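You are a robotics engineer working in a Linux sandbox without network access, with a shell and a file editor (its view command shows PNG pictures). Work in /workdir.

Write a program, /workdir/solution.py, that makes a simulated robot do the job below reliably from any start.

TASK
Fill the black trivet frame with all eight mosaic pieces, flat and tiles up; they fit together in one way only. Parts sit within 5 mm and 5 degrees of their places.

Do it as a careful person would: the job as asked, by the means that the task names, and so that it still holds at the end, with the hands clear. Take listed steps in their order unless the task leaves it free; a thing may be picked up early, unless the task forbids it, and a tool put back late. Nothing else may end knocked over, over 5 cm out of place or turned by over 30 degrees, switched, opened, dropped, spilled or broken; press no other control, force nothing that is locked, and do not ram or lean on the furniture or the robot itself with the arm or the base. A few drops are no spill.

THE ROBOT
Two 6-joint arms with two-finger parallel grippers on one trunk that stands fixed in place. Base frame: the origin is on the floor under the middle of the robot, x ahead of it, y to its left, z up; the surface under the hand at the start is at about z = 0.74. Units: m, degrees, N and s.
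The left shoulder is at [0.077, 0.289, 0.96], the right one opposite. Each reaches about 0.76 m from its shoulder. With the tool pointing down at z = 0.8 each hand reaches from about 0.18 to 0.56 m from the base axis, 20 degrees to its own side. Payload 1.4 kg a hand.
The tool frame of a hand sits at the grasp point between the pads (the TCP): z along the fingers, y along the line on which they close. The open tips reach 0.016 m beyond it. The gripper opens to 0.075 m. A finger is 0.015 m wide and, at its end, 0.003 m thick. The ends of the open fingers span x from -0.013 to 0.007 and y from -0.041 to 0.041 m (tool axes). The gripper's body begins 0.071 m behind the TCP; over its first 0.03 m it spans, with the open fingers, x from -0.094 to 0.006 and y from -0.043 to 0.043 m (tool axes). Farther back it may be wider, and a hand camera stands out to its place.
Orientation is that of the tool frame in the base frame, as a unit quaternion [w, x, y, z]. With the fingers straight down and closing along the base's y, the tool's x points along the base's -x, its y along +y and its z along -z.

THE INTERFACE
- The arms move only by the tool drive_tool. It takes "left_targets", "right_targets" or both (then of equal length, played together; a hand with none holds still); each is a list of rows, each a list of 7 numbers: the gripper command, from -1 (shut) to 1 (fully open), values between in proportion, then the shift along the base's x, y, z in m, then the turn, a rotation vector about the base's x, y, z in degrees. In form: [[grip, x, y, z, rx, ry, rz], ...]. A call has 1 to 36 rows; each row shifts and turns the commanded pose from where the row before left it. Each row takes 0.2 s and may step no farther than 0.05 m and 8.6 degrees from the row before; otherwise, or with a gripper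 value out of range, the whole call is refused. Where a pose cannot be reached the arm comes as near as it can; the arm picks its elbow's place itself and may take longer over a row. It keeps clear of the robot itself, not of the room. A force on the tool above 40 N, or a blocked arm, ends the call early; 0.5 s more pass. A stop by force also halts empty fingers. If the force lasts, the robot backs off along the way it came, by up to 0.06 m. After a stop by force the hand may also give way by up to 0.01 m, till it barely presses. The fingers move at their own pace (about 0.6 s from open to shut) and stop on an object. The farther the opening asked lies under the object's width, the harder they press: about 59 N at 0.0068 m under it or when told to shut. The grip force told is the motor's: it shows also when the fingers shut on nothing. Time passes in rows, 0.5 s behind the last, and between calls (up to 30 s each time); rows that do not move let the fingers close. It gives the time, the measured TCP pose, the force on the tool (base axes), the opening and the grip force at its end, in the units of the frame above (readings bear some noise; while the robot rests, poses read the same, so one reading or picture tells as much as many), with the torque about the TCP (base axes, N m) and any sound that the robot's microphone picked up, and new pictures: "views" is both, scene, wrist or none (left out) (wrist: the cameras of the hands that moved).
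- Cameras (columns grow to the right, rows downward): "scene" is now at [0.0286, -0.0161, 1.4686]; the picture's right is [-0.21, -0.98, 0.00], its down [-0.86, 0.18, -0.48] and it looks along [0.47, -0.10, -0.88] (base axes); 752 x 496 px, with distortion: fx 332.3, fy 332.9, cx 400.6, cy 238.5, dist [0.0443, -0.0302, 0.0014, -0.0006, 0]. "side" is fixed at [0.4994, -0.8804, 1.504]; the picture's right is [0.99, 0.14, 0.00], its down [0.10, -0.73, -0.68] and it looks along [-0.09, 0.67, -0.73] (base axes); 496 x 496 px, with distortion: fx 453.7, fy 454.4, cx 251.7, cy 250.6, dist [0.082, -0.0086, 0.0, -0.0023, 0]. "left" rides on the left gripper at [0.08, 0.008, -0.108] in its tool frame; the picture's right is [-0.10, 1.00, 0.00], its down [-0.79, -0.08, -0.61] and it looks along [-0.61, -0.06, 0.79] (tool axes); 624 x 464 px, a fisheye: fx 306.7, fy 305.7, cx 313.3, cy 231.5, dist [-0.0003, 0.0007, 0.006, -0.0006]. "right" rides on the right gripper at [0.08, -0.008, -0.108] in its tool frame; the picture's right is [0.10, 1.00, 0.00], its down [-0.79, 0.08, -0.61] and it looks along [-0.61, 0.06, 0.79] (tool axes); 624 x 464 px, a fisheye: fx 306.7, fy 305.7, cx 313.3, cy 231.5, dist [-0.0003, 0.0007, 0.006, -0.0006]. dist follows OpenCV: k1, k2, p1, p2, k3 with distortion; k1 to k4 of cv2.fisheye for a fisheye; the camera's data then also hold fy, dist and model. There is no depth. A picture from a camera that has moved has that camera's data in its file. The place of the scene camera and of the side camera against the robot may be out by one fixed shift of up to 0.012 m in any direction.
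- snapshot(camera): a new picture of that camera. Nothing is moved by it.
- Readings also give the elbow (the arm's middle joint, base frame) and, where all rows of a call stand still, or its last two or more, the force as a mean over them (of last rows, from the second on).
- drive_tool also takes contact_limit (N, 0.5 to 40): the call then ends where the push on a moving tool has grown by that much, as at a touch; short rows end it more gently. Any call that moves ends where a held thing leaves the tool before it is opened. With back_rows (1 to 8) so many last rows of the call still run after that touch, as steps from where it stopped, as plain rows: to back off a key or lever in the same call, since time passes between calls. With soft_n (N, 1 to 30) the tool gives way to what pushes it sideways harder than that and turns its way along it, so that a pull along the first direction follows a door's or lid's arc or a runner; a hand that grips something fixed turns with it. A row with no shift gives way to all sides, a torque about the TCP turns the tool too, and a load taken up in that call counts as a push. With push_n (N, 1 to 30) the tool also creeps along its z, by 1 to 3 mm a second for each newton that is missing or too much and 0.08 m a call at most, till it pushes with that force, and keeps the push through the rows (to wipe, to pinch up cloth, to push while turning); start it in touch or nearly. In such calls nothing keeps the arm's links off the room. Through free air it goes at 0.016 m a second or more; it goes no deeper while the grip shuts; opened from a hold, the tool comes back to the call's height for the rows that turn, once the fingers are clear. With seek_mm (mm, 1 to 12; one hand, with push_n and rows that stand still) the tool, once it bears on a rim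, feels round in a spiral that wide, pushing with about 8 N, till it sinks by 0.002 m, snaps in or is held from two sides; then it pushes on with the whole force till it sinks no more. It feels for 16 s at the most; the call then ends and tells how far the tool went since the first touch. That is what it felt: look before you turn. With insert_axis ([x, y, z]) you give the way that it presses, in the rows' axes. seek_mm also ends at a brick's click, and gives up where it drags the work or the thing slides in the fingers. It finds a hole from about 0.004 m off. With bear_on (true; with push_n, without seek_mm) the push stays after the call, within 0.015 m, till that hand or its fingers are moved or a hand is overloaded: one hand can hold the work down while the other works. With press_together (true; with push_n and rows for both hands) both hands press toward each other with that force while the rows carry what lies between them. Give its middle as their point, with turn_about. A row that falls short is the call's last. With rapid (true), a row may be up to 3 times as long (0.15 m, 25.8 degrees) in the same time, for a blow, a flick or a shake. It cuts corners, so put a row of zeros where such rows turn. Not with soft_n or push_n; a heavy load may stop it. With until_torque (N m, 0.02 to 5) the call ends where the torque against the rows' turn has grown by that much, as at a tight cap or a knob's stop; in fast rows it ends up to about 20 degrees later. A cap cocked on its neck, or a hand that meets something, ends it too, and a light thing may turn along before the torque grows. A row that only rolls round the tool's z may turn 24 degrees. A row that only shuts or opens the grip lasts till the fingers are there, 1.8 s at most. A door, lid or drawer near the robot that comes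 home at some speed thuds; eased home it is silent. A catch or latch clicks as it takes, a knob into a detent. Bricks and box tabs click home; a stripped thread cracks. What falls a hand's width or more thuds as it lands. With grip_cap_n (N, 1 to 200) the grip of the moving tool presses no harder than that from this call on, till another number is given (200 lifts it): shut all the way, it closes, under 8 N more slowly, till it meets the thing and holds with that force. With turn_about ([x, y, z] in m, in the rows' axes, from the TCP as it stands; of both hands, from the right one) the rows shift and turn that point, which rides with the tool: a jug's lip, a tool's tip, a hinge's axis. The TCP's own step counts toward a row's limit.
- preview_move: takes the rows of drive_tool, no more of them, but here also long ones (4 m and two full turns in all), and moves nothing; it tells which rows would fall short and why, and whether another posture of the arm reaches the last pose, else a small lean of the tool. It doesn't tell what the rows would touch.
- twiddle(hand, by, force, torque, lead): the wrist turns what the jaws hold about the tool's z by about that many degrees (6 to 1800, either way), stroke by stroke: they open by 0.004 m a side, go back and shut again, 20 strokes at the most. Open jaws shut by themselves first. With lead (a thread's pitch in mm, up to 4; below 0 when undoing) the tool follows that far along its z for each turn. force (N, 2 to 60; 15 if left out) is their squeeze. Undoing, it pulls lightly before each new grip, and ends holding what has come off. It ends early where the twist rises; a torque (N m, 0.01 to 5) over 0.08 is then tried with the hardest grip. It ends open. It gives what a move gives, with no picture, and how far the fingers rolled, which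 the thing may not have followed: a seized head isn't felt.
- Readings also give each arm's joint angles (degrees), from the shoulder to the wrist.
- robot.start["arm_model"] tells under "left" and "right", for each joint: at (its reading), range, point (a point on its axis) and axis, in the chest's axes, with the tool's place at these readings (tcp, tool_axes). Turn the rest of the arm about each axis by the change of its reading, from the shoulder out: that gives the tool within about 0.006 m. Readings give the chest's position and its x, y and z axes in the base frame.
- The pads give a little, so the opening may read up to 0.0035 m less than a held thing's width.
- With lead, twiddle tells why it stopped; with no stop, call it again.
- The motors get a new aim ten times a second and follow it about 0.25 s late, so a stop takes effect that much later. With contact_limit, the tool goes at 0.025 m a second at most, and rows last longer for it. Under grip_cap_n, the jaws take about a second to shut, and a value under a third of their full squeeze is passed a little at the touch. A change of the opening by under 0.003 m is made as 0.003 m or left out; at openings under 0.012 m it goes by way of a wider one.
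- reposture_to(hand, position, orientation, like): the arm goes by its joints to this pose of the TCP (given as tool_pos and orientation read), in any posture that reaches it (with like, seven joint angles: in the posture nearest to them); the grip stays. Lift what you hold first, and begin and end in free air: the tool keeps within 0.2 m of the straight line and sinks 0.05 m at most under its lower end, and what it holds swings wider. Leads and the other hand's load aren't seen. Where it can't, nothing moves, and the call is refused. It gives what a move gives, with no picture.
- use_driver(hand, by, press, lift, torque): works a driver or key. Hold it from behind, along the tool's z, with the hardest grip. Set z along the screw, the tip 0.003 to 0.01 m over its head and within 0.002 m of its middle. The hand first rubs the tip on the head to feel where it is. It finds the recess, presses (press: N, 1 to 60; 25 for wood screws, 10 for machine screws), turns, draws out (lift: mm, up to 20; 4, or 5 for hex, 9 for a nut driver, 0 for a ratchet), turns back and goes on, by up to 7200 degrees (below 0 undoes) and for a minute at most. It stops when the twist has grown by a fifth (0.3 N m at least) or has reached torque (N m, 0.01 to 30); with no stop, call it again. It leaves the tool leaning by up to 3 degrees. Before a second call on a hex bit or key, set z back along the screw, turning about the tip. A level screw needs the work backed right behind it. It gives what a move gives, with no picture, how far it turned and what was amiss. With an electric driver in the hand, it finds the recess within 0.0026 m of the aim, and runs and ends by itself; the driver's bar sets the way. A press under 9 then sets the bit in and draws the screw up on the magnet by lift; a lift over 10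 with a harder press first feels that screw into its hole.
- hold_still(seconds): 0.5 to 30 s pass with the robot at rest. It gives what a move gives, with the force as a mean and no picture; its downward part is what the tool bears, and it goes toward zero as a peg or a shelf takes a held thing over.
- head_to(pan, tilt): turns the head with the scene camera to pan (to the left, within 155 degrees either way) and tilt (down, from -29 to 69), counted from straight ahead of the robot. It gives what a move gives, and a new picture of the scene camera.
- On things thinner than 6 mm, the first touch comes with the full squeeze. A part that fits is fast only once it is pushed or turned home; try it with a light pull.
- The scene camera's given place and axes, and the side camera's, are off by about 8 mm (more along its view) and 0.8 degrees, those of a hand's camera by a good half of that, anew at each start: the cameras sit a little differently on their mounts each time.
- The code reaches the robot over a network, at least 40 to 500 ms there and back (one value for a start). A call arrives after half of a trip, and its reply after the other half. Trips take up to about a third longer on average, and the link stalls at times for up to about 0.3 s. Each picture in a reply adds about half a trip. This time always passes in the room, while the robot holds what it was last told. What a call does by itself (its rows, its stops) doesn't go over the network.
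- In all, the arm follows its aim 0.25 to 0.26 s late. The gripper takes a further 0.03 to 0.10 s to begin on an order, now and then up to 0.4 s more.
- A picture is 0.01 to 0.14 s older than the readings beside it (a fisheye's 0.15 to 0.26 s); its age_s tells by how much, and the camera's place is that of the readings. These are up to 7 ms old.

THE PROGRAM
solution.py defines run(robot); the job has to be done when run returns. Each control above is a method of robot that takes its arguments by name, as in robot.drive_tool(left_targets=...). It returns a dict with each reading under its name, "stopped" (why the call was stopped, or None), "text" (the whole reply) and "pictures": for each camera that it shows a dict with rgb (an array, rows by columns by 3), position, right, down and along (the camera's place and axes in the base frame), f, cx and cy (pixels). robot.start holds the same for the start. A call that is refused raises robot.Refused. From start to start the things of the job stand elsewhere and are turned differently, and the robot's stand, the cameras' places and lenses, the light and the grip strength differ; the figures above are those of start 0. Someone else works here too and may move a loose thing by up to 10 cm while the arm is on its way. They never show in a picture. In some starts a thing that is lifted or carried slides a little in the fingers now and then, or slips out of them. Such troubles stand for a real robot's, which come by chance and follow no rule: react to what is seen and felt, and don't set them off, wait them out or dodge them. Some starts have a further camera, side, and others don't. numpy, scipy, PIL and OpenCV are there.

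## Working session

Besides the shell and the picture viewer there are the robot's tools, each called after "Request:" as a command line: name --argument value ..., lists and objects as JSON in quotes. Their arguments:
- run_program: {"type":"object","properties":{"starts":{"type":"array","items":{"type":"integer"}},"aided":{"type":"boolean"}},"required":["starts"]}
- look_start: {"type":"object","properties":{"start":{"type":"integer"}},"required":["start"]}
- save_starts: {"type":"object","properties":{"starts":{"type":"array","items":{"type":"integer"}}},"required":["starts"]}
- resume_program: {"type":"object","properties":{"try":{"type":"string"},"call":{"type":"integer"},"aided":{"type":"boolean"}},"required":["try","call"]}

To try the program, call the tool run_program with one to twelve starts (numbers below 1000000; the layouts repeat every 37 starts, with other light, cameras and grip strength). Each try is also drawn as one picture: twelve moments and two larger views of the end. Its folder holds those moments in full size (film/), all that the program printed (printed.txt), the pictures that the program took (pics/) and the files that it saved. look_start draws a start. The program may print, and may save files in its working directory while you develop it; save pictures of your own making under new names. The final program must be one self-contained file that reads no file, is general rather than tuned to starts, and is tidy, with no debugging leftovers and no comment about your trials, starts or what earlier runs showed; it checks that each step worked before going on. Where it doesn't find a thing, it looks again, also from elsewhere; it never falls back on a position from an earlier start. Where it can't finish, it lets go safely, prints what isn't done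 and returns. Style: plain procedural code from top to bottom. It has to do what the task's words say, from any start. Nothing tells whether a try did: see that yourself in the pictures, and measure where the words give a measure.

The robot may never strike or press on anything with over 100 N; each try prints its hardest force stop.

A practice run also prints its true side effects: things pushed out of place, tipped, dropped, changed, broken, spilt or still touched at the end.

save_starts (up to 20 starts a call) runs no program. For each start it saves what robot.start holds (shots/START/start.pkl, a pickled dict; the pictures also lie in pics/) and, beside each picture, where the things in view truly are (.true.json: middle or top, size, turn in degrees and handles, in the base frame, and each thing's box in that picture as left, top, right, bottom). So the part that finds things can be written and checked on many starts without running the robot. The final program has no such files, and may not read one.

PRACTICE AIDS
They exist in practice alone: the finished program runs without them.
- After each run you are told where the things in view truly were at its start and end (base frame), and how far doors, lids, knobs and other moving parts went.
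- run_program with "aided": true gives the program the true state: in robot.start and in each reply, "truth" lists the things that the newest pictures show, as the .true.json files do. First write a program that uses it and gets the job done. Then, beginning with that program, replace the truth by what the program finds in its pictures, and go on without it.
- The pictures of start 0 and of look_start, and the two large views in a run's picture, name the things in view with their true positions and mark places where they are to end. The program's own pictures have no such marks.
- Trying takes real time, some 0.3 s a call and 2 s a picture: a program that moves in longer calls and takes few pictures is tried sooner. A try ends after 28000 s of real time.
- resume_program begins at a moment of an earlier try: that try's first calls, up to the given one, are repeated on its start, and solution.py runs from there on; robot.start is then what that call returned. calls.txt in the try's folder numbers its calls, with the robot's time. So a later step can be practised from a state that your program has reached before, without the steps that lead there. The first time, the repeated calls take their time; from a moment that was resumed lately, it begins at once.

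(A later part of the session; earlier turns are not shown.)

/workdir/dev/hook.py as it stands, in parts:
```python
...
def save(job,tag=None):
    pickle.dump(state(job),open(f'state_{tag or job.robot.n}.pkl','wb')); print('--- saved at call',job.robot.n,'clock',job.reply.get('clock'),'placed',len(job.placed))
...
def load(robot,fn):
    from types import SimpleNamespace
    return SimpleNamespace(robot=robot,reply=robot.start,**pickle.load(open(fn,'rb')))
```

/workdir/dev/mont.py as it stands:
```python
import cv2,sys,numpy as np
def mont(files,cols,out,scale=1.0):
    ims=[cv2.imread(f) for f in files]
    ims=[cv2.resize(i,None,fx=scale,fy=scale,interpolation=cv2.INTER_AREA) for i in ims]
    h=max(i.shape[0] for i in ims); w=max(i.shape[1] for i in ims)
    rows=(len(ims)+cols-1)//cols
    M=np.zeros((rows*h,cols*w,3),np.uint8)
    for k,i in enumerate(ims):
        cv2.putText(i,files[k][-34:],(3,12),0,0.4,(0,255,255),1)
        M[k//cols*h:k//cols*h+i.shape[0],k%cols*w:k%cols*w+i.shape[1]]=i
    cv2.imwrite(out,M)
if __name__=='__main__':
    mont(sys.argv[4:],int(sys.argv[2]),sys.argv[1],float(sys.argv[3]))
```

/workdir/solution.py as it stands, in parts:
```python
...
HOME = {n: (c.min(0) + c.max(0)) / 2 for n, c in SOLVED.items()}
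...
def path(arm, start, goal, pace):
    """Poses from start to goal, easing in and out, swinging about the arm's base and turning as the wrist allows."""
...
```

Request:
run_program --starts '[400,401,402,403,404,405,406,407,408,409,410,411]'

```text
start 400: the program ran to its end; ended at 520 s after 281 calls; force stops 1, the hardest at 48 N; side effects: none; picture: runs/038_start400/film.png
truly, at the start (base frame, m): trivet frame middle [0.519, -0.057, 0.747], turned -2.0 degrees; mosaic piece middle [0.357, -0.071, 0.748], turned -36.0 degrees; mosaic piece middle [0.668, 0.192, 0.748], turned -160.0 degrees; mosaic piece middle [0.391, -0.223, 0.748], turned -119.0 degrees; mosaic piece middle [0.523, 0.153, 0.748], turned -96.0 degrees; mosaic piece middle [0.374, -0.451, 0.748], turned -66.0 degrees; mosaic piece middle [0.41, 0.274, 0.748], turned -4.0 degrees; mosaic piece middle [0.561, -0.299, 0.748], turned -97.0 degrees; mosaic piece middle [0.407, 0.111, 0.748], turned 141.0 degrees
truly, at the end (base frame, m): trivet frame middle [0.519, -0.057, 0.747], turned -2.0 degrees; mosaic piece middle [0.494, -0.08, 0.756], turned 178.0 degrees; mosaic piece middle [0.571, -0.045, 0.756], turned 178.0 degrees; mosaic piece middle [0.558, -0.109, 0.756], turned 178.0 degrees; mosaic piece middle [0.507, -0.017, 0.756], turned 178.0 degrees; mosaic piece middle [0.469, -0.016, 0.756], turned 178.0 degrees; mosaic piece middle [0.559, -0.019, 0.756], turned 179.0 degrees; mosaic piece middle [0.533, -0.069, 0.756], turned 178.0 degrees; mosaic piece middle [0.481, -0.096, 0.756], turned 178.0 degrees
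truly, parts that move: gift carton back top flap turns from 90 (shut) to 0 (open) degrees: 0 at the start, 0 to 0 on the way, 0 at the end
Trouble: white is no longer where it was
Trouble: lost sight of frame
Done: all eight pieces lie in the frame.

start 401: the program ran to its end; ended at 554 s after 297 calls; force stops 0; side effects: none; picture: runs/038_start401/film.png
truly, at the start (base frame, m): trivet frame middle [0.509, -0.117, 0.747], turned 46.0 degrees; mosaic piece middle [0.358, -0.311, 0.748], turned 86.0 degrees; mosaic piece middle [0.468, 0.269, 0.748], turned -62.0 degrees; mosaic piece middle [0.434, -0.538, 0.748], turned -45.0 degrees; mosaic piece middle [0.365, 0.106, 0.748], turned -148.0 degrees; mosaic piece middle [0.573, -0.32, 0.748], turned -76.0 degrees; mosaic piece middle [0.62, 0.215, 0.748], turned 121.0 degrees; mosaic piece middle [0.577, -0.429, 0.748], turned 2.0 degrees; mosaic piece middle [0.499, 0.096, 0.748], turned -121.0 degrees
truly, at the end (base frame, m): trivet frame middle [0.509, -0.117, 0.747], turned 46.0 degrees; mosaic piece middle [0.509, -0.081, 0.756], turned 46.0 degrees; mosaic piece middle [0.482, -0.166, 0.756], turned 46.0 degrees; mosaic piece middle [0.446, -0.108, 0.756], turned 46.0 degrees; mosaic piece middle [0.546, -0.137, 0.756], turned 46.0 degrees; mosaic piece middle [0.574, -0.108, 0.756], turned 45.0 degrees; mosaic piece middle [0.51, -0.174, 0.756], turned 46.0 degrees; mosaic piece middle [0.493, -0.118, 0.756], turned 46.0 degrees; mosaic piece middle [0.51, -0.062, 0.756], turned 45.0 degrees
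truly, parts that move: gift carton back top flap turns from 90 (shut) to 0 (open) degrees: 0 at the start, 0 to 0 on the way, 0 at the end
Trouble: red is no longer where it was
Done: all eight pieces lie in the frame.

start 402: the program ran to its end; ended at 692 s after 325 calls; force stops 0; side effects: none; picture: runs/038_start402/film.png
truly, at the start (base frame, m): trivet frame middle [0.58, -0.132, 0.747], turned 1.0 degrees; mosaic piece middle [0.44, -0.294, 0.748], turned -116.0 degrees; mosaic piece middle [0.561, 0.281, 0.748], turned 122.0 degrees; mosaic piece middle [0.448, -0.498, 0.748], turned -56.0 degrees; mosaic piece middle [0.504, 0.034, 0.748], turned -162.0 degrees; mosaic piece middle [0.744, -0.437, 0.748], turned 168.0 degrees; mosaic piece middle [0.432, 0.176, 0.748], turned 21.0 degrees; mosaic piece middle [0.64, -0.292, 0.748], turned 68.0 degrees; mosaic piece middle [0.414, -0.146, 0.748], turned -49.0 degrees
truly, at the end (base frame, m): trivet frame middle [0.58, -0.132, 0.747], turned 1.0 degrees; mosaic piece middle [0.555, -0.157, 0.756], turned -178.0 degrees; mosaic piece middle [0.632, -0.118, 0.756], turned -180.0 degrees; mosaic piece middle [0.619, -0.183, 0.756], turned -179.0 degrees; mosaic piece middle [0.567, -0.092, 0.756], turned -179.0 degrees; mosaic piece middle [0.528, -0.093, 0.756], turned -179.0 degrees; mosaic piece middle [0.618, -0.092, 0.756], turned -179.0 degrees; mosaic piece middle [0.593, -0.143, 0.756], turned -179.0 degrees; mosaic piece middle [0.541, -0.17, 0.756], turned -179.0 degrees
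truly, parts that move: gift carton front top flap turns from 90 (shut) to 0 (open) degrees: 0 at the start, 0 to 0 on the way, 0 at the end; gift carton left top flap turns from 90 (shut) to 0 (open) degrees: 0 at the start, 0 to 0 on the way, 0 at the end; gift carton left wall turns from 90 (shut) to 0 (open) degrees: 2 at the start, 2 to 2 on the way, 2 at the end
Done: all eight pieces lie in the frame.

start 403: the program ran to its end; ended at 623 s after 330 calls; force stops 0; side effects: none; picture: runs/038_start403/film.png
truly, at the start (base frame, m): trivet frame middle [0.596, -0.083, 0.747], turned 173.0 degrees; mosaic piece middle [0.424, -0.184, 0.748], turned 167.0 degrees; mosaic piece middle [0.56, 0.231, 0.748], turned 131.0 degrees; mosaic piece middle [0.472, -0.442, 0.748], turned 108.0 degrees; mosaic piece middle [0.439, 0.081, 0.748], turned -170.0 degrees; mosaic piece middle [0.602, -0.416, 0.748], turned 40.0 degrees; mosaic piece middle [0.741, 0.225, 0.748], turned -48.0 degrees; mosaic piece middle [0.557, -0.266, 0.748], turned 85.0 degrees; mosaic piece middle [0.411, -0.085, 0.748], turned -63.0 degrees
truly, at the end (base frame, m): trivet frame middle [0.596, -0.083, 0.747], turned 173.0 degrees; mosaic piece middle [0.575, -0.055, 0.756], turned 82.0 degrees; mosaic piece middle [0.603, -0.137, 0.756], turned 83.0 degrees; mosaic piece middle [0.54, -0.115, 0.756], turned 82.0 degrees; mosaic piece middle [0.637, -0.077, 0.756], turned 82.0 degrees; mosaic piece middle [0.642, -0.038, 0.756], turned 82.0 degrees; mosaic piece middle [0.63, -0.127, 0.756], turned 83.0 degrees; mosaic piece middle [0.583, -0.095, 0.756], turned 82.0 degrees; mosaic piece middle [0.564, -0.04, 0.756], turned 83.0 degrees
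truly, parts that move: gift carton back top flap turns from 90 (shut) to 0 (open) degrees: 0 at the start, 0 to 0 on the way, 0 at the end; gift carton back wall turns from 90 (shut) to 0 (open) degrees: 178 at the start, 178 to 178 on the way, 178 at the end; gift carton right top flap turns from 90 (shut) to 0 (open) degrees: -0 at the start, -0 to -0 on the way, -0 at the end; gift carton right wall turns from 90 (shut) to 0 (open) degrees: 2 at the start, 2 to 2 on the way, 2 at the end; gift carton front top flap turns from 90 (shut) to 0 (open) degrees: 0 at the start, 0 to 0 on the way, 0 at the end; gift carton left top flap turns from 90 (shut) to 0 (open) degrees: 0 at the start, 0 to 0 on the way, 0 at the end
Trouble: grey slipped out of the fingers
Done: all eight pieces lie in the frame.

start 404: the program ran to its end; ended at 482 s after 243 calls; force stops 0; side effects: none; picture: runs/038_start404/film.png
truly, at the start (base frame, m): trivet frame middle [0.424, -0.097, 0.747], turned -37.0 degrees; mosaic piece middle [0.513, -0.31, 0.748], turned 84.0 degrees; mosaic piece middle [0.623, 0.298, 0.748], turned -177.0 degrees; mosaic piece middle [0.579, -0.506, 0.748], turned 161.0 degrees; mosaic piece middle [0.407, 0.102, 0.748], turned 17.0 degrees; mosaic piece middle [0.608, -0.024, 0.748], turned -35.0 degrees; mosaic piece middle [0.468, 0.289, 0.748], turned 100.0 degrees; mosaic piece middle [0.421, -0.297, 0.748], turned 102.0 degrees; mosaic piece middle [0.545, 0.104, 0.748], turned 159.0 degrees
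truly, at the end (base frame, m): trivet frame middle [0.424, -0.097, 0.747], turned -37.0 degrees; mosaic piece middle [0.428, -0.133, 0.756], turned -128.0 degrees; mosaic piece middle [0.445, -0.047, 0.756], turned -127.0 degrees; mosaic piece middle [0.487, -0.098, 0.756], turned -127.0 degrees; mosaic piece middle [0.385, -0.082, 0.756], turned -128.0 degrees; mosaic piece middle [0.361, -0.114, 0.756], turned -128.0 degrees; mosaic piece middle [0.417, -0.042, 0.756], turned -127.0 degrees; mosaic piece middle [0.44, -0.094, 0.756], turned -128.0 degrees; mosaic piece middle [0.429, -0.151, 0.756], turned -127.0 degrees
Done: all eight pieces lie in the frame.

start 405: the program ran to its end; ended at 509 s after 299 calls; force stops 0; side effects: none; picture: runs/038_start405/film.png
truly, at the start (base frame, m): trivet frame middle [0.522, -0.138, 0.747], turned 8.0 degrees; mosaic piece middle [0.371, -0.327, 0.748], turned 98.0 degrees; mosaic piece middle [0.457, 0.225, 0.748], turned -119.0 degrees; mosaic piece middle [0.47, -0.411, 0.748], turned 170.0 degrees; mosaic piece middle [0.351, -0.227, 0.748], turned 14.0 degrees; mosaic piece middle [0.593, -0.306, 0.748], turned -5.0 degrees; mosaic piece middle [0.496, 0.032, 0.748], turned -71.0 degrees; mosaic piece middle [0.662, -0.441, 0.748], turned 93.0 degrees; mosaic piece middle [0.387, 0.099, 0.748], turned -100.0 degrees
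truly, at the end (base frame, m): trivet frame middle [0.522, -0.138, 0.747], turned 8.0 degrees; mosaic piece middle [0.5, -0.168, 0.756], turned -172.0 degrees; mosaic piece middle [0.571, -0.117, 0.756], turned -171.0 degrees; mosaic piece middle [0.567, -0.184, 0.756], turned -171.0 degrees; mosaic piece middle [0.503, -0.102, 0.756], turned -171.0 degrees; mosaic piece middle [0.465, -0.107, 0.756], turned -172.0 degrees; mosaic piece middle [0.554, -0.095, 0.756], turned -171.0 degrees; mosaic piece middle [0.536, -0.149, 0.756], turned -171.0 degrees; mosaic piece middle [0.488, -0.182, 0.756], turned -172.0 degrees
truly, parts that move: gift carton front top flap turns from 90 (shut) to 0 (open) degrees: 0 at the start, 0 to 0 on the way, 0 at the end; gift carton left top flap turns from 90 (shut) to 0 (open) degrees: 0 at the start, 0 to 0 on the way, 0 at the end
Trouble: yellow slipped out of the fingers
Done: all eight pieces lie in the frame.

start 406: the program ran to its end; ended at 684 s after 369 calls; force stops 0; side effects: none; picture: runs/038_start406/film.png
truly, at the start (base frame, m): trivet frame middle [0.542, -0.248, 0.747], turned 78.0 degrees; mosaic piece middle [0.456, -0.506, 0.748], turned -159.0 degrees; mosaic piece middle [0.595, 0.0, 0.748], turned 21.0 degrees; mosaic piece middle [0.437, -0.665, 0.748], turned -97.0 degrees; mosaic piece middle [0.373, -0.313, 0.748], turned 159.0 degrees; mosaic piece middle [0.557, -0.452, 0.748], turned -39.0 degrees; mosaic piece middle [0.556, 0.117, 0.748], turned 27.0 degrees; mosaic piece middle [0.668, -0.62, 0.748], turned -96.0 degrees; mosaic piece middle [0.434, 0.035, 0.748], turned 54.0 degrees
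truly, at the end (base frame, m): trivet frame middle [0.542, -0.248, 0.747], turned 78.0 degrees; mosaic piece middle [0.511, -0.268, 0.756], turned 168.0 degrees; mosaic piece middle [0.595, -0.244, 0.756], turned 168.0 degrees; mosaic piece middle [0.569, -0.304, 0.756], turned 168.0 degrees; mosaic piece middle [0.537, -0.206, 0.756], turned 168.0 degrees; mosaic piece middle [0.5, -0.199, 0.756], turned 168.0 degrees; mosaic piece middle [0.588, -0.217, 0.756], turned 168.0 degrees; mosaic piece middle [0.552, -0.261, 0.756], turned 168.0 degrees; mosaic piece middle [0.495, -0.277, 0.756], turned 168.0 degrees
truly, parts that move: gift carton front top flap turns from 90 (shut) to 0 (open) degrees: 0 at the start, 0 to 0 on the way, 0 at the end; gift carton back top flap turns from 90 (shut) to 0 (open) degrees: 0 at the start, 0 to 0 on the way, 0 at the end; gift carton right top flap turns from 90 (shut) to 0 (open) degrees: -0 at the start, -0 to -0 on the way, -0 at the end; gift carton left top flap turns from 90 (shut) to 0 (open) degrees: 0 at the start, 0 to 0 on the way, 0 at the end
Trouble: red slipped out of the fingers
Done: all eight pieces lie in the frame.

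start 407: the program ran to its end; ended at 458 s after 258 calls; force stops 0; side effects: none; picture: runs/038_start407/film.png
truly, at the start (base frame, m): trivet frame middle [0.391, -0.188, 0.747], turned 169.0 degrees; mosaic piece middle [0.431, -0.568, 0.748], turned 58.0 degrees; mosaic piece middle [0.456, 0.129, 0.748], turned 4.0 degrees; mosaic piece middle [0.449, -0.356, 0.748], turned 7.0 degrees; mosaic piece middle [0.551, -0.19, 0.748], turned -172.0 degrees; mosaic piece middle [0.56, -0.389, 0.748], turned 147.0 degrees; mosaic piece middle [0.321, 0.059, 0.748], turned 177.0 degrees; mosaic piece middle [0.599, -0.555, 0.748], turned 101.0 degrees; mosaic piece middle [0.355, 0.244, 0.748], turned -103.0 degrees
truly, at the end (base frame, m): trivet frame middle [0.391, -0.188, 0.747], turned 169.0 degrees; mosaic piece middle [0.359, -0.208, 0.756], turned 169.0 degrees; mosaic piece middle [0.446, -0.185, 0.756], turned 169.0 degrees; mosaic piece middle [0.419, -0.245, 0.756], turned 169.0 degrees; mosaic piece middle [0.387, -0.147, 0.756], turned 168.0 degrees; mosaic piece middle [0.347, -0.139, 0.756], turned 168.0 degrees; mosaic piece middle [0.438, -0.158, 0.756], turned 169.0 degrees; mosaic piece middle [0.4, -0.202, 0.756], turned 168.0 degrees; mosaic piece middle [0.345, -0.218, 0.756], turned 169.0 degrees
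truly, parts that move: gift carton front top flap turns from 90 (shut) to 0 (open) degrees: 0 at the start, 0 to 0 on the way, 0 at the end; gift carton left top flap turns from 90 (shut) to 0 (open) degrees: 0 at the start, 0 to 0 on the way, 0 at the end
Done: all eight pieces lie in the frame.

start 408: the program ran to its end; ended at 531 s after 294 calls; force stops 0; side effects: none; picture: runs/038_start408/film.png
truly, at the start (base frame, m): trivet frame middle [0.408, -0.164, 0.747], turned -81.0 degrees; mosaic piece middle [0.468, -0.318, 0.748], turned -9.0 degrees; mosaic piece middle [0.558, 0.206, 0.748], turned -44.0 degrees; mosaic piece middle [0.367, -0.474, 0.748], turned 158.0 degrees; mosaic piece middle [0.309, 0.009, 0.748], turned 88.0 degrees; mosaic piece middle [0.649, -0.428, 0.748], turned -96.0 degrees; mosaic piece middle [0.396, 0.213, 0.748], turned 93.0 degrees; mosaic piece middle [0.537, -0.473, 0.748], turned -159.0 degrees; mosaic piece middle [0.43, 0.049, 0.748], turned 53.0 degrees
truly, at the end (base frame, m): trivet frame middle [0.408, -0.164, 0.747], turned -81.0 degrees; mosaic piece middle [0.387, -0.193, 0.756], turned -171.0 degrees; mosaic piece middle [0.457, -0.142, 0.756], turned -171.0 degrees; mosaic piece middle [0.455, -0.209, 0.756], turned -171.0 degrees; mosaic piece middle [0.39, -0.128, 0.756], turned -171.0 degrees; mosaic piece middle [0.351, -0.133, 0.756], turned -171.0 degrees; mosaic piece middle [0.441, -0.119, 0.756], turned -171.0 degrees; mosaic piece middle [0.423, -0.174, 0.756], turned -171.0 degrees; mosaic piece middle [0.375, -0.207, 0.756], turned -171.0 degrees
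truly, parts that move: gift carton left top flap turns from 90 (shut) to 0 (open) degrees: 0 at the start, 0 to 0 on the way, 0 at the end; gift carton front top flap turns from 90 (shut) to 0 (open) degrees: 0 at the start, 0 to 0 on the way, 0 at the end; gift carton left wall turns from 90 (shut) to 0 (open) degrees: 2 at the start, 2 to 2 on the way, 2 at the end
Done: all eight pieces lie in the frame.

start 409: the program ran to its end; ended at 596 s after 354 calls; force stops 0; side effects: none; picture: runs/038_start409/film.png
truly, at the start (base frame, m): trivet frame middle [0.617, -0.163, 0.747], turned 175.0 degrees; mosaic piece middle [0.455, -0.218, 0.748], turned -67.0 degrees; mosaic piece middle [0.471, 0.055, 0.748], turned -108.0 degrees; mosaic piece middle [0.471, -0.405, 0.748], turned -122.0 degrees; mosaic piece middle [0.436, 0.197, 0.748], turned -3.0 degrees; mosaic piece middle [0.423, -0.119, 0.748], turned 0.0 degrees; mosaic piece middle [0.578, 0.231, 0.748], turned -66.0 degrees; mosaic piece middle [0.6, -0.35, 0.748], turned 95.0 degrees; mosaic piece middle [0.617, 0.107, 0.748], turned -24.0 degrees
truly, at the end (base frame, m): trivet frame middle [0.617, -0.163, 0.747], turned 175.0 degrees; mosaic piece middle [0.589, -0.185, 0.756], turned 175.0 degrees; mosaic piece middle [0.67, -0.154, 0.756], turned 175.0 degrees; mosaic piece middle [0.65, -0.217, 0.756], turned 175.0 degrees; mosaic piece middle [0.608, -0.122, 0.756], turned 175.0 degrees; mosaic piece middle [0.569, -0.119, 0.756], turned 175.0 degrees; mosaic piece middle [0.659, -0.127, 0.756], turned 175.0 degrees; mosaic piece middle [0.628, -0.176, 0.756], turned 175.0 degrees; mosaic piece middle [0.574, -0.197, 0.756], turned 175.0 degrees
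truly, parts that move: gift carton left top flap turns from 90 (shut) to 0 (open) degrees: 0 at the start, 0 to 0 on the way, 0 at the end; gift carton front top flap turns from 90 (shut) to 0 (open) degrees: 0 at the start, 0 to 0 on the way, 0 at the end
Done: all eight pieces lie in the frame.

start 410: the program ran to its end; ended at 435 s after 259 calls; force stops 0; side effects: none; picture: runs/038_start410/film.png
truly, at the start (base frame, m): trivet frame middle [0.429, -0.032, 0.747], turned -103.0 degrees; mosaic piece middle [0.249, -0.099, 0.748], turned -175.0 degrees; mosaic piece middle [0.476, 0.401, 0.748], turned 124.0 degrees; mosaic piece middle [0.421, -0.384, 0.748], turned -180.0 degrees; mosaic piece middle [0.307, 0.158, 0.748], turned 118.0 degrees; mosaic piece middle [0.442, -0.206, 0.748], turned -163.0 degrees; mosaic piece middle [0.291, 0.289, 0.748], turned 13.0 degrees; mosaic piece middle [0.303, -0.239, 0.748], turned 23.0 degrees; mosaic piece middle [0.48, 0.185, 0.748], turned -61.0 degrees
truly, at the end (base frame, m): trivet frame middle [0.429, -0.032, 0.747], turned -103.0 degrees; mosaic piece middle [0.41, -0.002, 0.756], turned 76.0 degrees; mosaic piece middle [0.43, -0.087, 0.756], turned 77.0 degrees; mosaic piece middle [0.369, -0.057, 0.756], turned 76.0 degrees; mosaic piece middle [0.469, -0.029, 0.756], turned 76.0 degrees; mosaic piece middle [0.479, 0.008, 0.756], turned 76.0 degrees; mosaic piece middle [0.457, -0.08, 0.756], turned 77.0 degrees; mosaic piece middle [0.414, -0.042, 0.756], turned 76.0 degrees; mosaic piece middle [0.401, 0.014, 0.756], turned 76.0 degrees
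truly, parts that move: gift carton front top flap turns from 90 (shut) to 0 (open) degrees: 0 at the start, 0 to 0 on the way, 0 at the end; gift carton left top flap turns from 90 (shut) to 0 (open) degrees: 0 at the start, 0 to 0 on the way, 0 at the end; gift carton back top flap turns from 90 (shut) to 0 (open) degrees: 0 at the start, 0 to 0 on the way, 0 at the end; gift carton right top flap turns from 90 (shut) to 0 (open) degrees: -0 at the start, -0 to -0 on the way, -0 at the end
Done: all eight pieces lie in the frame.

start 411: the program ran to its end; ended at 511 s after 255 calls; force stops 0; side effects: none; picture: runs/038_start411/film.png
truly, at the start (base frame, m): trivet frame middle [0.328, -0.137, 0.747], turned -177.0 degrees; mosaic piece middle [0.467, -0.291, 0.748], turned -112.0 degrees; mosaic piece middle [0.425, 0.273, 0.748], turned 91.0 degrees; mosaic piece middle [0.344, -0.536, 0.748], turned 53.0 degrees; mosaic piece middle [0.388, 0.086, 0.748], turned -148.0 degrees; mosaic piece middle [0.313, -0.326, 0.748], turned -122.0 degrees; mosaic piece middle [0.251, 0.18, 0.748], turned 114.0 degrees; mosaic piece middle [0.47, -0.468, 0.748], turned 8.0 degrees; mosaic piece middle [0.493, -0.12, 0.748], turned -150.0 degrees; leaflet middle [0.671, -0.14, 0.873], turned 90.0 degrees
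truly, at the end (base frame, m): trivet frame middle [0.328, -0.137, 0.747], turned -177.0 degrees; mosaic piece middle [0.301, -0.113, 0.756], turned 93.0 degrees; mosaic piece middle [0.345, -0.187, 0.756], turned 94.0 degrees; mosaic piece middle [0.28, -0.178, 0.756], turned 94.0 degrees; mosaic piece middle [0.366, -0.122, 0.756], turned 93.0 degrees; mosaic piece middle [0.365, -0.084, 0.756], turned 93.0 degrees; mosaic piece middle [0.37, -0.173, 0.756], turned 93.0 degrees; mosaic piece middle [0.316, -0.151, 0.756], turned 93.0 degrees; mosaic piece middle [0.288, -0.1, 0.756], turned 93.0 degrees
truly, parts that move: gift carton left top flap turns from 90 (shut) to 0 (open) degrees: 0 at the start, 0 to 0 on the way, 0 at the end; gift carton front top flap turns from 90 (shut) to 0 (open) degrees: 0 at the start, 0 to 0 on the way, 0 at the end
Trouble: white is no longer where it was
Done: all eight pieces lie in the frame.
```

```bash
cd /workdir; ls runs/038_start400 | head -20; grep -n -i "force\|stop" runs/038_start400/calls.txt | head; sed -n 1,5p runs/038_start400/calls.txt
```

```text
calls.txt
film
film.png
pics
printed.txt
solution.py
1 0.1 s snapshot
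2 0.5 s snapshot
3 5.2 s drive_tool
4 11.1 s drive_tool
5 12.3 s head_to
```

View /workdir/runs/038_start400/film.png

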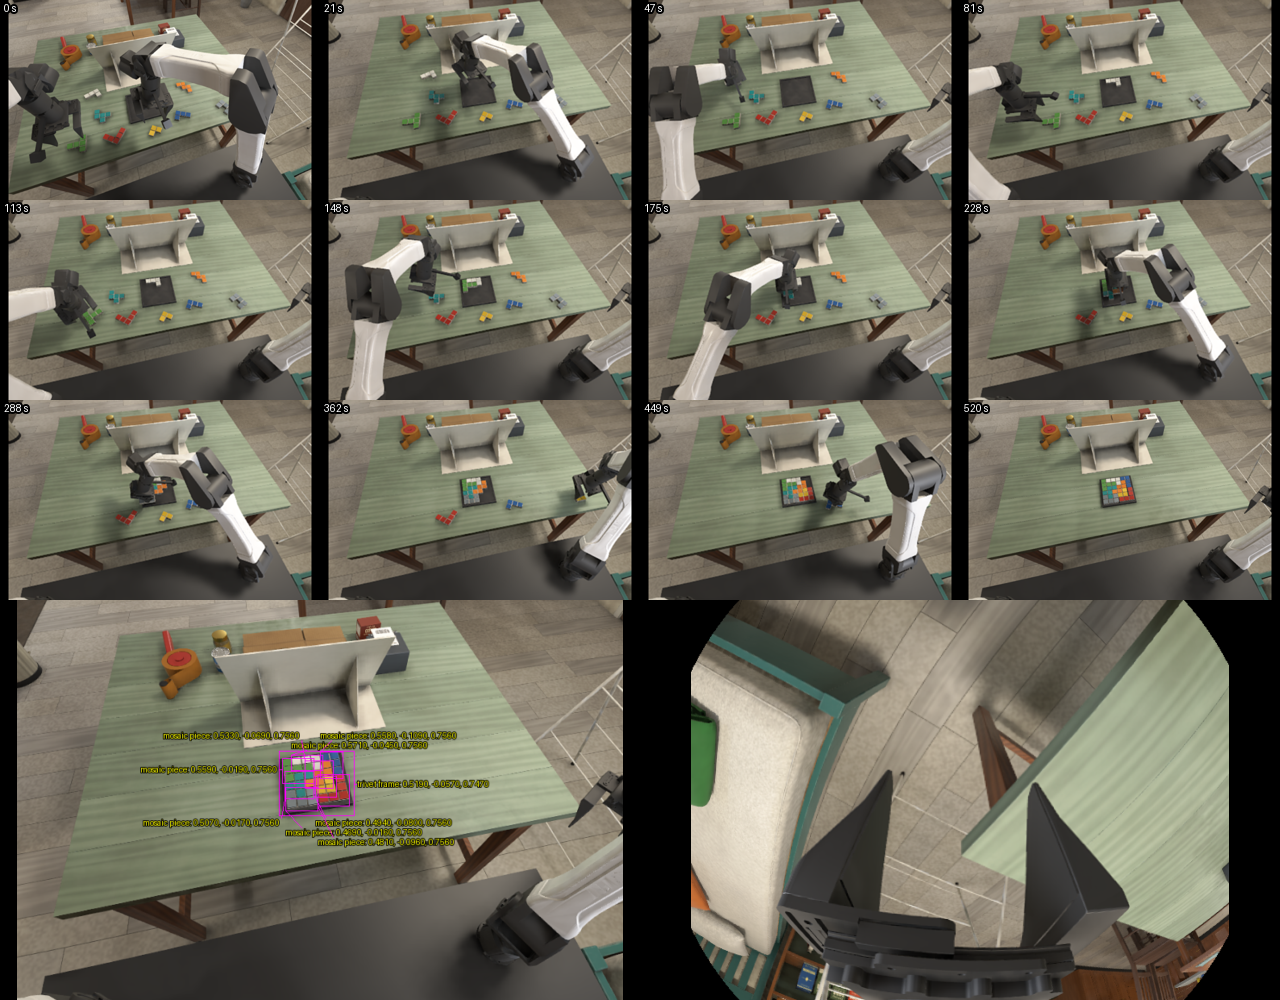

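```bash
cd /workdir && cat > dev/t40.py <<'EOF'
import sys, numpy as np
sys.path.insert(0,'/workdir')
import importlib.util
spec=importlib.util.spec_from_file_location('s','/workdir/solution.py'); s=importlib.util.module_from_spec(spec); spec.loader.exec_module(s)
names=['yellow','white','blue','teal','grey','green','orange','red']
D={
400:[(.519,-.057,-2),(.494,-.08,178),(.571,-.045,178),(.558,-.109,178),(.507,-.017,178),(.469,-.016,178),(.559,-.019,179),(.533,-.069,178),(.481,-.096,178)],
401:[(.509,-.117,46),(.509,-.081,46),(.482,-.166,46),(.446,-.108,46),(.546,-.137,46),(.574,-.108,45),(.51,-.174,46),(.493,-.118,46),(.51,-.062,45)],
402:[(.58,-.132,1),(.555,-.157,-178),(.632,-.118,-180),(.619,-.183,-179),(.567,-.092,-179),(.528,-.093,-179),(.618,-.092,-179),(.593,-.143,-179),(.541,-.17,-179)],
403:[(.596,-.083,173),(.575,-.055,82),(.603,-.137,83),(.54,-.115,82),(.637,-.077,82),(.642,-.038,82),(.63,-.127,83),(.583,-.095,82),(.564,-.04,83)],
404:[(.424,-.097,-37),(.428,-.133,-128),(.445,-.047,-127),(.487,-.098,-127),(.385,-.082,-128),(.361,-.114,-128),(.417,-.042,-127),(.44,-.094,-128),(.429,-.151,-127)],
405:[(.522,-.138,8),(.5,-.168,-172),(.571,-.117,-171),(.567,-.184,-171),(.503,-.102,-171),(.465,-.107,-172),(.554,-.095,-171),(.536,-.149,-171),(.488,-.182,-172)],
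406:[(.542,-.248,78),(.511,-.268,168),(.595,-.244,168),(.569,-.304,168),(.537,-.206,168),(.5,-.199,168),(.588,-.217,168),(.552,-.261,168),(.495,-.277,168)],
407:[(.391,-.188,169),(.359,-.208,169),(.446,-.185,169),(.419,-.245,169),(.387,-.147,168),(.347,-.139,168),(.438,-.158,169),(.4,-.202,168),(.345,-.218,169)],
408:[(.408,-.164,-81),(.387,-.193,-171),(.457,-.142,-171),(.455,-.209,-171),(.39,-.128,-171),(.351,-.133,-171),(.441,-.119,-171),(.423,-.174,-171),(.375,-.207,-171)],
409:[(.617,-.163,175),(.589,-.185,175),(.67,-.154,175),(.65,-.217,175),(.608,-.122,175),(.569,-.119,175),(.659,-.127,175),(.628,-.176,175),(.574,-.197,175)],
410:[(.429,-.032,-103),(.41,-.002,76),(.43,-.087,77),(.369,-.057,76),(.469,-.029,76),(.479,.008,76),(.457,-.08,77),(.414,-.042,76),(.401,.014,76)],
411:[(.328,-.137,-177),(.301,-.113,93),(.345,-.187,94),(.28,-.178,94),(.366,-.122,93),(.365,-.084,93),(.37,-.173,93),(.316,-.151,93),(.288,-.1,93)],
}
for k,v in D.items():
    fx,fy,fa=v[0]
    q=round((v[1][2]-fa)/90)*90; a=np.radians(fa+q)
    R=np.array([[np.cos(a),-np.sin(a)],[np.sin(a),np.cos(a)]])
    e=[np.linalg.norm(np.array(p[:2])-(fx,fy)-R@s.HOME[n][:2])*1000 for n,p in zip(names,v[1:])]
    d=[abs((p[2]-fa-q+180)%360-180) for p in v[1:]]
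    print(k,'quarter',q%360,'max mm %.1f'%max(e),'max deg',max(d))
EOF
python dev/t40.py; cat runs/038_start400/printed.txt; awk '{print}' runs/038_start400/calls.txt | sed -n 130,185p | tr '\n' ';'; ls runs/038_start400/pics | wc -l;  ls runs/038_start400/film
```

```text
400 quarter 180 max mm 2.8 max deg 1
401 quarter 0 max mm 2.6 max deg 1
402 quarter 180 max mm 1.8 max deg 1
403 quarter 270 max mm 2.3 max deg 1
404 quarter 270 max mm 2.7 max deg 1
405 quarter 180 max mm 1.6 max deg 1
406 quarter 90 max mm 3.0 max deg 0
407 quarter 0 max mm 1.8 max deg 1
408 quarter 270 max mm 1.7 max deg 0
409 quarter 0 max mm 1.8 max deg 0
410 quarter 180 max mm 1.9 max deg 1
411 quarter 270 max mm 2.0 max deg 1
Trouble: white is no longer where it was
Trouble: lost sight of frame
Done: all eight pieces lie in the frame.
130 242.2 s drive_tool;131 242.4 s snapshot;132 244.0 s drive_tool;133 245.4 s drive_tool;134 246.7 s drive_tool;135 248.9 s drive_tool;136 249.0 s snapshot;137 255.6 s drive_tool;138 255.7 s snapshot;139 257.8 s drive_tool;140 259.3 s drive_tool;141 260.3 s drive_tool;142 261.4 s drive_tool;143 263.6 s drive_tool;144 263.8 s snapshot;145 270.7 s drive_tool;146 270.9 s snapshot;147 273.2 s drive_tool;148 273.4 s snapshot;149 275.0 s drive_tool;150 276.4 s drive_tool;151 277.7 s drive_tool;152 279.9 s drive_tool;153 280.2 s snapshot;154 288.4 s drive_tool;155 290.0 s drive_tool;156 290.2 s snapshot;157 293.1 s drive_tool;158 294.1 s drive_tool;159 295.1 s drive_tool;160 296.1 s drive_tool;161 296.3 s snapshot;162 298.2 s drive_tool;163 298.4 s snapshot;164 300.9 s drive_tool;165 301.0 s snapshot;166 303.1 s drive_tool;167 303.3 s snapshot;168 305.0 s drive_tool;169 306.1 s drive_tool;170 306.2 s snapshot;171 308.1 s drive_tool;172 308.4 s snapshot;173 310.3 s drive_tool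;174 312.6 s drive_tool;175 312.7 s snapshot;176 318.6 s drive_tool;177 318.7 s snapshot;178 325.7 s drive_tool;179 326.1 s snapshot;180 328.3 s drive_tool;181 329.8 s drive_tool;182 330.8 s drive_tool;183 332.0 s drive_tool;184 334.3 s drive_tool;185 334.4 s snapshot;210
00_0s.png
01_21s.png
02_47s.png
03_81s.png
04_113s.png
05_148s.png
06_175s.png
07_228s.png
08_288s.png
09_362s.png
10_449s.png
11_520s.png
```

```bash
cd /workdir && python - <<'EOF'
from PIL import Image
import numpy as np
tiles=[]
for k in (400,401,403,406,407,411):
    im=Image.open(f'runs/038_start{k}/film.png').convert('RGB')
    a=np.array(im).astype(int)[600:1000,0:640]
    m=(a[...,0]>200)&(a[...,2]>200)&(a[...,1]<90)
    ys,xs=np.nonzero(m)
    cx,cy=(int(np.median(xs)),int(np.median(ys))+600) if len(xs) else (320,800)
    tiles.append(im.crop((cx-70,cy-60,cx+70,cy+60)).resize((560,480),Image.LANCZOS))
out=Image.new('RGB',(1680,960))
for i,t in enumerate(tiles): out.paste(t,(i%3*560,i//3*480))
out.save('/tmp/ends.png')
EOF
ls runs/038_start400/pics | head -20; ls runs/038_start400/pics | grep scene
```

```text
000_left.json
000_left.png
000_right.json
000_right.png
000_scene.json
000_scene.png
000_side.json
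000_side.png
001_left.json
001_left.png
002_right.json
002_right.png
007_scene.json
007_scene.png
010_right.json
010_right.png
015_left.json
015_left.png
017_left.json
017_left.png
000_scene.json
000_scene.png
007_scene.json
007_scene.png
318_scene.json
318_scene.png
```

View /tmp/ends.png

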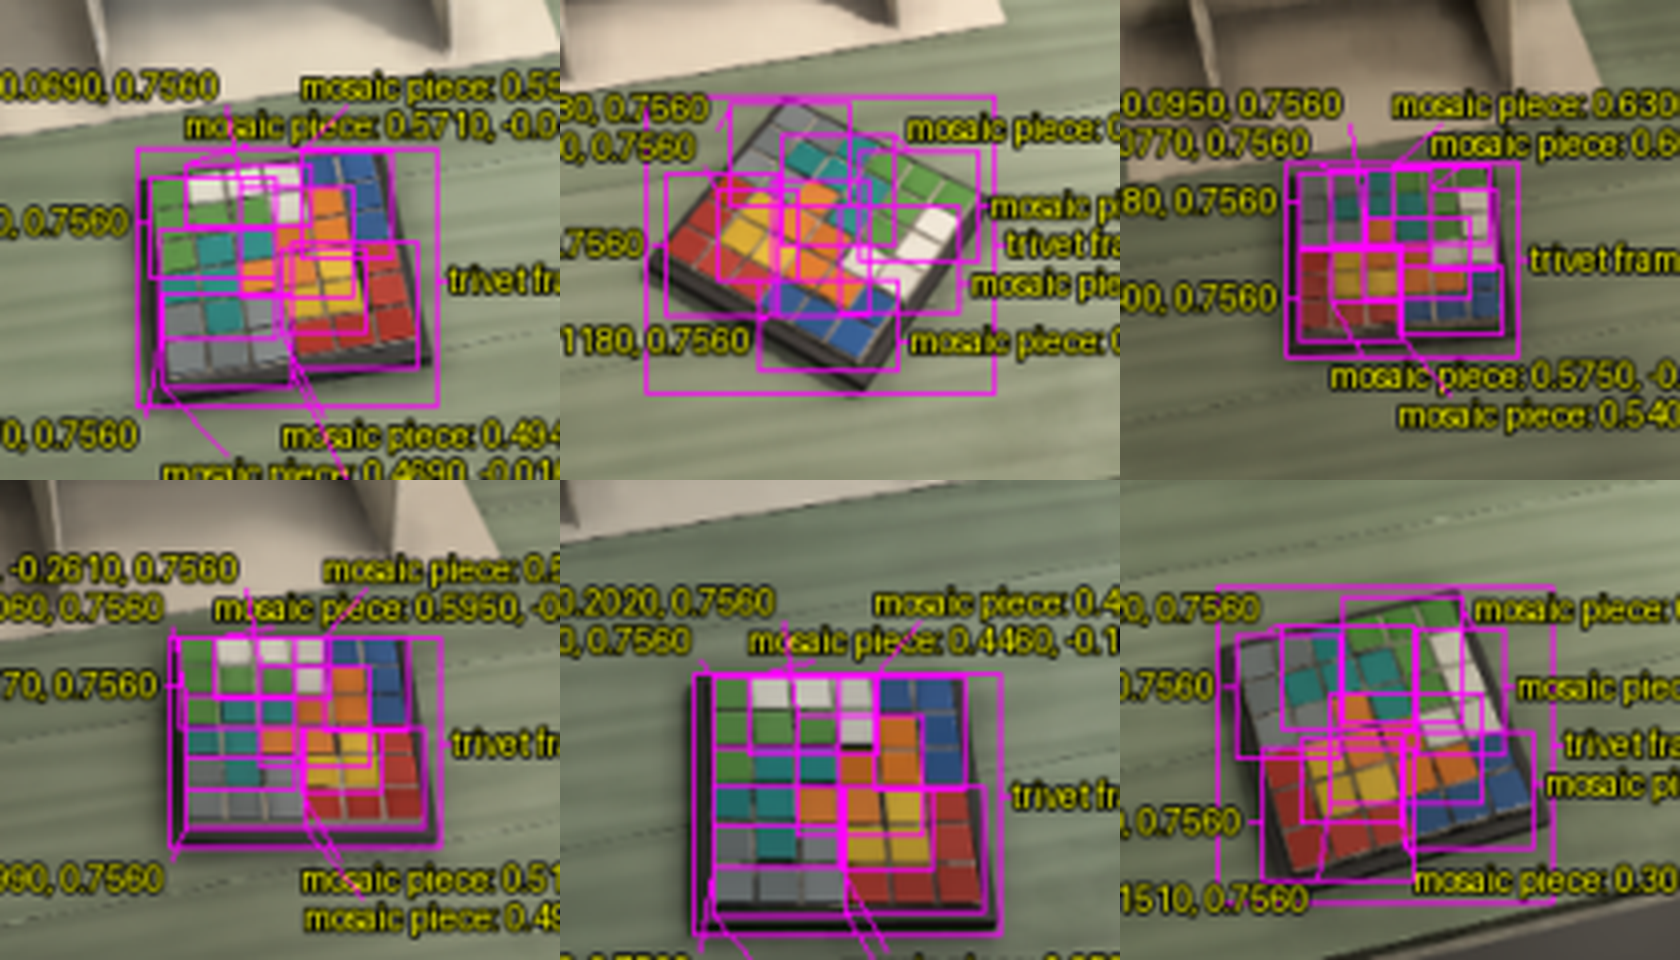

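```bash
cd /workdir && ls runs/038_start400/pics/*.png | xargs -n1 basename | tr '\n' ' '; echo; sed -n 185,240p runs/038_start400/calls.txt | tr '\n' ';'; cat dev/t27.py | head -40
```

```text
000_left.png 000_right.png 000_scene.png 000_side.png 001_left.png 002_right.png 007_scene.png 010_right.png 015_left.png 017_left.png 018_left.png 021_left.png 023_left.png 030_left.png 033_left.png 038_left.png 041_left.png 043_left.png 047_left.png 050_left.png 052_left.png 058_left.png 061_left.png 067_left.png 070_left.png 072_left.png 078_left.png 081_left.png 083_left.png 087_left.png 090_left.png 093_left.png 096_left.png 098_left.png 105_left.png 108_left.png 110_left.png 112_left.png 115_left.png 118_left.png 121_left.png 126_right.png 129_right.png 134_right.png 137_right.png 140_right.png 142_right.png 144_right.png 147_right.png 150_right.png 153_right.png 155_right.png 158_right.png 163_right.png 166_right.png 172_right.png 175_right.png 177_right.png 182_right.png 186_right.png 191_right.png 193_right.png 195_right.png 197_right.png 201_right.png 203_right.png 206_right.png 208_right.png 211_right.png 217_right.png 220_right.png 226_right.png 228_right.png 230_right.png 237_right.png 239_right.png 242_right.png 245_right.png 247_right.png 249_right.png 251_right.png 254_right.png 256_right.png 259_right.png 267_right.png 269_right.png 272_right.png 275_right.png 278_right.png 281_right.png 283_right.png 285_right.png 291_right.png 293_right.png 295_right.png 299_right.png 301_right.png 303_right.png 307_right.png 309_right.png 311_right.png 312_right.png 313_right.png 318_scene.png 320_right.png 
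185 334.4 s snapshot;186 343.0 s drive_tool;187 343.1 s snapshot;188 345.2 s drive_tool;189 346.7 s drive_tool;190 347.7 s drive_tool;191 348.9 s drive_tool;192 351.2 s drive_tool;193 351.3 s snapshot;194 357.6 s drive_tool;195 357.7 s snapshot;196 360.1 s drive_tool;197 360.2 s snapshot;198 361.7 s drive_tool;199 363.2 s drive_tool;200 364.2 s drive_tool;201 366.0 s drive_tool;202 368.2 s drive_tool;203 368.3 s snapshot;204 376.4 s drive_tool;205 376.6 s snapshot;206 378.9 s drive_tool;207 379.9 s drive_tool;208 380.1 s snapshot;209 382.4 s drive_tool;210 382.6 s snapshot;211 384.7 s drive_tool;212 384.9 s snapshot;213 387.1 s drive_tool;214 387.3 s snapshot;215 389.3 s drive_tool;216 389.4 s snapshot;217 391.4 s drive_tool;218 393.7 s drive_tool;219 393.8 s snapshot;220 400.6 s drive_tool;221 400.8 s snapshot;222 403.7 s drive_tool;223 403.8 s snapshot;224 405.8 s drive_tool;225 407.3 s drive_tool;226 408.3 s drive_tool;227 409.4 s drive_tool;228 410.4 s drive_tool;229 411.6 s drive_tool;230 413.9 s drive_tool;231 414.0 s snapshot;232 420.2 s drive_tool;233 420.4 s snapshot;234 422.8 s drive_tool;235 423.8 s drive_tool;236 424.0 s snapshot;237 426.5 s drive_tool;238 426.6 s snapshot;239 429.1 s drive_tool;240 430.1 s drive_tool;# replay looks of an unaided run's pictures, from the state of a shim run of the same start
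import sys,pickle,json,cv2,glob
import arm as A
from act import *
import act
np.set_printoptions(precision=1,suppress=True,linewidth=200)
shim,call,run=sys.argv[1],int(sys.argv[2]),sys.argv[3]; ns=[int(x) for x in sys.argv[4:]]
log,keep=pickle.load(open('/workdir/runs/%s/log.pkl'%shim,'rb'))
n,hand,reach,st,pic=[k for k in keep if k[0]==call][0]
job=SimpleNamespace(**st); a=job.arms[hand]
nominal=inverse(a.read)@camera_pose(pic)
class R:
    def snapshot(s,camera): return {'pictures':{camera:s.p}}
job.robot=R()
A.LOG=lambda *x,view=None: print('    ',*x)
for n in ns:
    p=json.load(open('/workdir/runs/%s/pics/%03d_%s.json'%(run,n,hand))); p['rgb']=cv2.imread('/workdir/runs/%s/pics/%03d_%s.png'%(run,n,hand))[...,::-1].copy()
    job.robot.p=p; a.read=camera_pose(p)@inverse(nominal)
    look(job,a,0.03 if n==ns[0] else 0.012)
    if a.held:
        c=in_frame(job,a.held,carried(a)); lv=heights(a.held,carried(a))
        f=apply(true_tool(a),finger_points(a.gripped,a.gripped+0.01))
        print(n,'levels',lv*1e3,'rim %.1f'%(rim_gap(c)*1e3),'side %.1f'%(side_gaps(job,a.held,c).min()*1e3),'head %.1f'%(1e3*headroom(f,{k:job.things[k] for k in ['frame']+job.placed})),'err',a.error*UNITS,'cells',((c-SOLVED[a.held][:,:2])*1e3).ravel())
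```

```bash
cd /workdir && P=runs/038_start400/pics; python dev/mont.py /tmp/m.png 4 0.66 $P/299_right.png $P/301_right.png $P/303_right.png $P/307_right.png $P/309_right.png $P/311_right.png $P/313_right.png $P/320_right.png; sed -n 252,281p runs/038_start400/calls.txt | tr '\n' ';'; python - <<'EOF'
import json,numpy as np
for n in (291,293,295,299,301,303,307,309,311,312,313,320):
    p=json.load(open('/workdir/runs/038_start400/pics/%03d_right.json'%n)); print(n,np.round(p['position'],4),np.round(p['along'],3))
EOF
```

```text
252 451.3 s drive_tool;253 451.5 s snapshot;254 458.3 s drive_tool;255 458.4 s snapshot;256 461.9 s drive_tool;257 462.1 s snapshot;258 464.9 s drive_tool;259 466.0 s drive_tool;260 467.0 s drive_tool;261 467.1 s snapshot;262 469.4 s drive_tool;263 469.6 s snapshot;264 471.7 s drive_tool;265 471.8 s snapshot;266 474.1 s drive_tool;267 476.3 s drive_tool;268 476.5 s snapshot;269 482.1 s drive_tool;270 482.2 s snapshot;271 486.6 s drive_tool;272 486.8 s snapshot;273 488.0 s snapshot;274 489.3 s snapshot;275 493.5 s drive_tool;276 500.9 s drive_tool;277 502.2 s drive_tool;278 503.3 s head_to;279 511.3 s drive_tool;280 511.4 s snapshot;281 520.2 s drive_tool;291 [ 0.3583 -0.3362  0.8604] [ 0.32   0.772 -0.549]
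293 [ 0.4509 -0.1368  0.8799] [ 0.814  0.037 -0.58 ]
295 [ 0.4509 -0.1372  0.8598] [ 0.811  0.034 -0.585]
299 [ 0.4449 -0.1271  0.8608] [ 0.816  0.022 -0.578]
301 [ 0.4449 -0.1268  0.8599] [ 0.816  0.021 -0.578]
303 [ 0.4443 -0.1271  0.8577] [ 0.816  0.021 -0.577]
307 [ 0.4446 -0.1266  0.8973] [ 0.817  0.024 -0.576]
309 [ 0.4368 -0.1122  0.9195] [ 0.63   0.394 -0.669]
311 [ 0.4319 -0.1168  0.8822] [ 0.556  0.362 -0.748]
312 [ 0.4319 -0.1167  0.8822] [ 0.556  0.363 -0.748]
313 [ 0.4319 -0.1167  0.8822] [ 0.556  0.363 -0.748]
320 [ 0.4239 -0.1117  0.9041] [ 0.551  0.379 -0.744]
```

View /tmp/m.png

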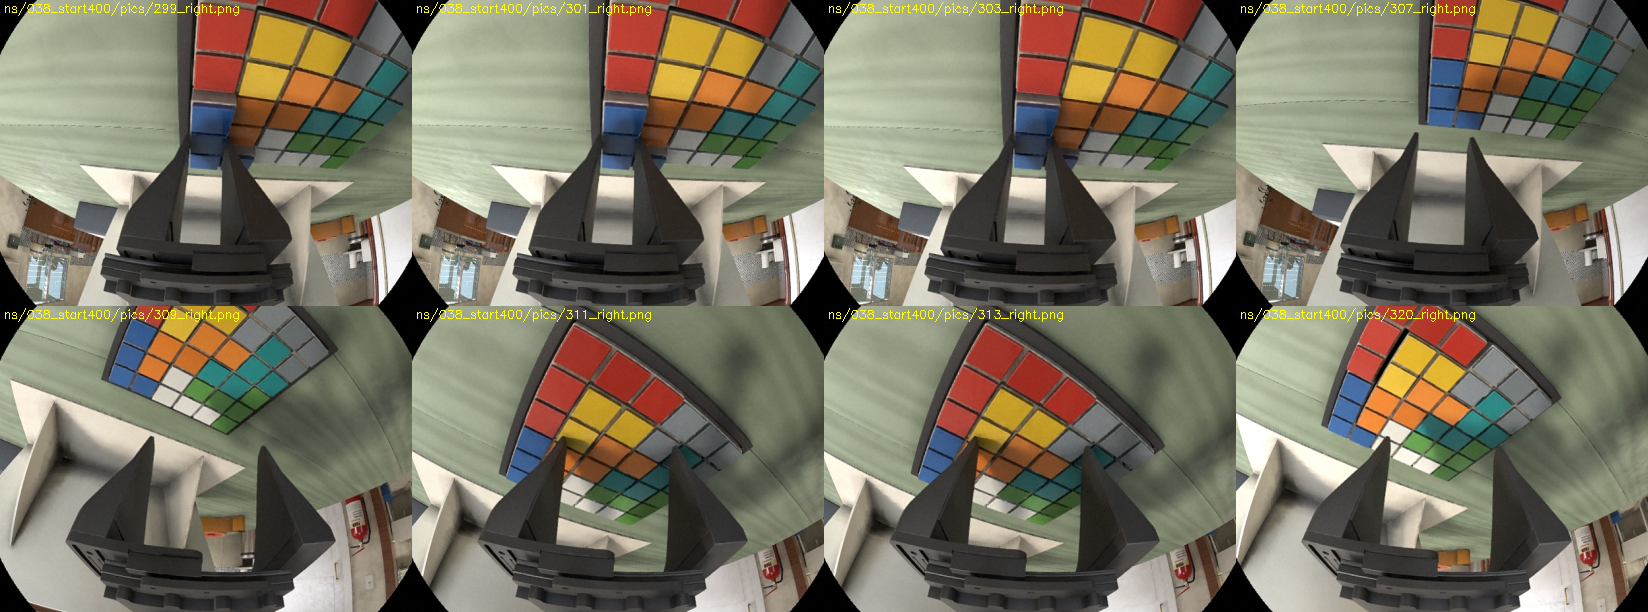

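```bash
cd /workdir; cat > solution.py <<'EOF'
def run(robot):
    print(robot.start.get("stopped"))
    print(robot.start.get("text"))
EOF
```

```text
(no output)
```

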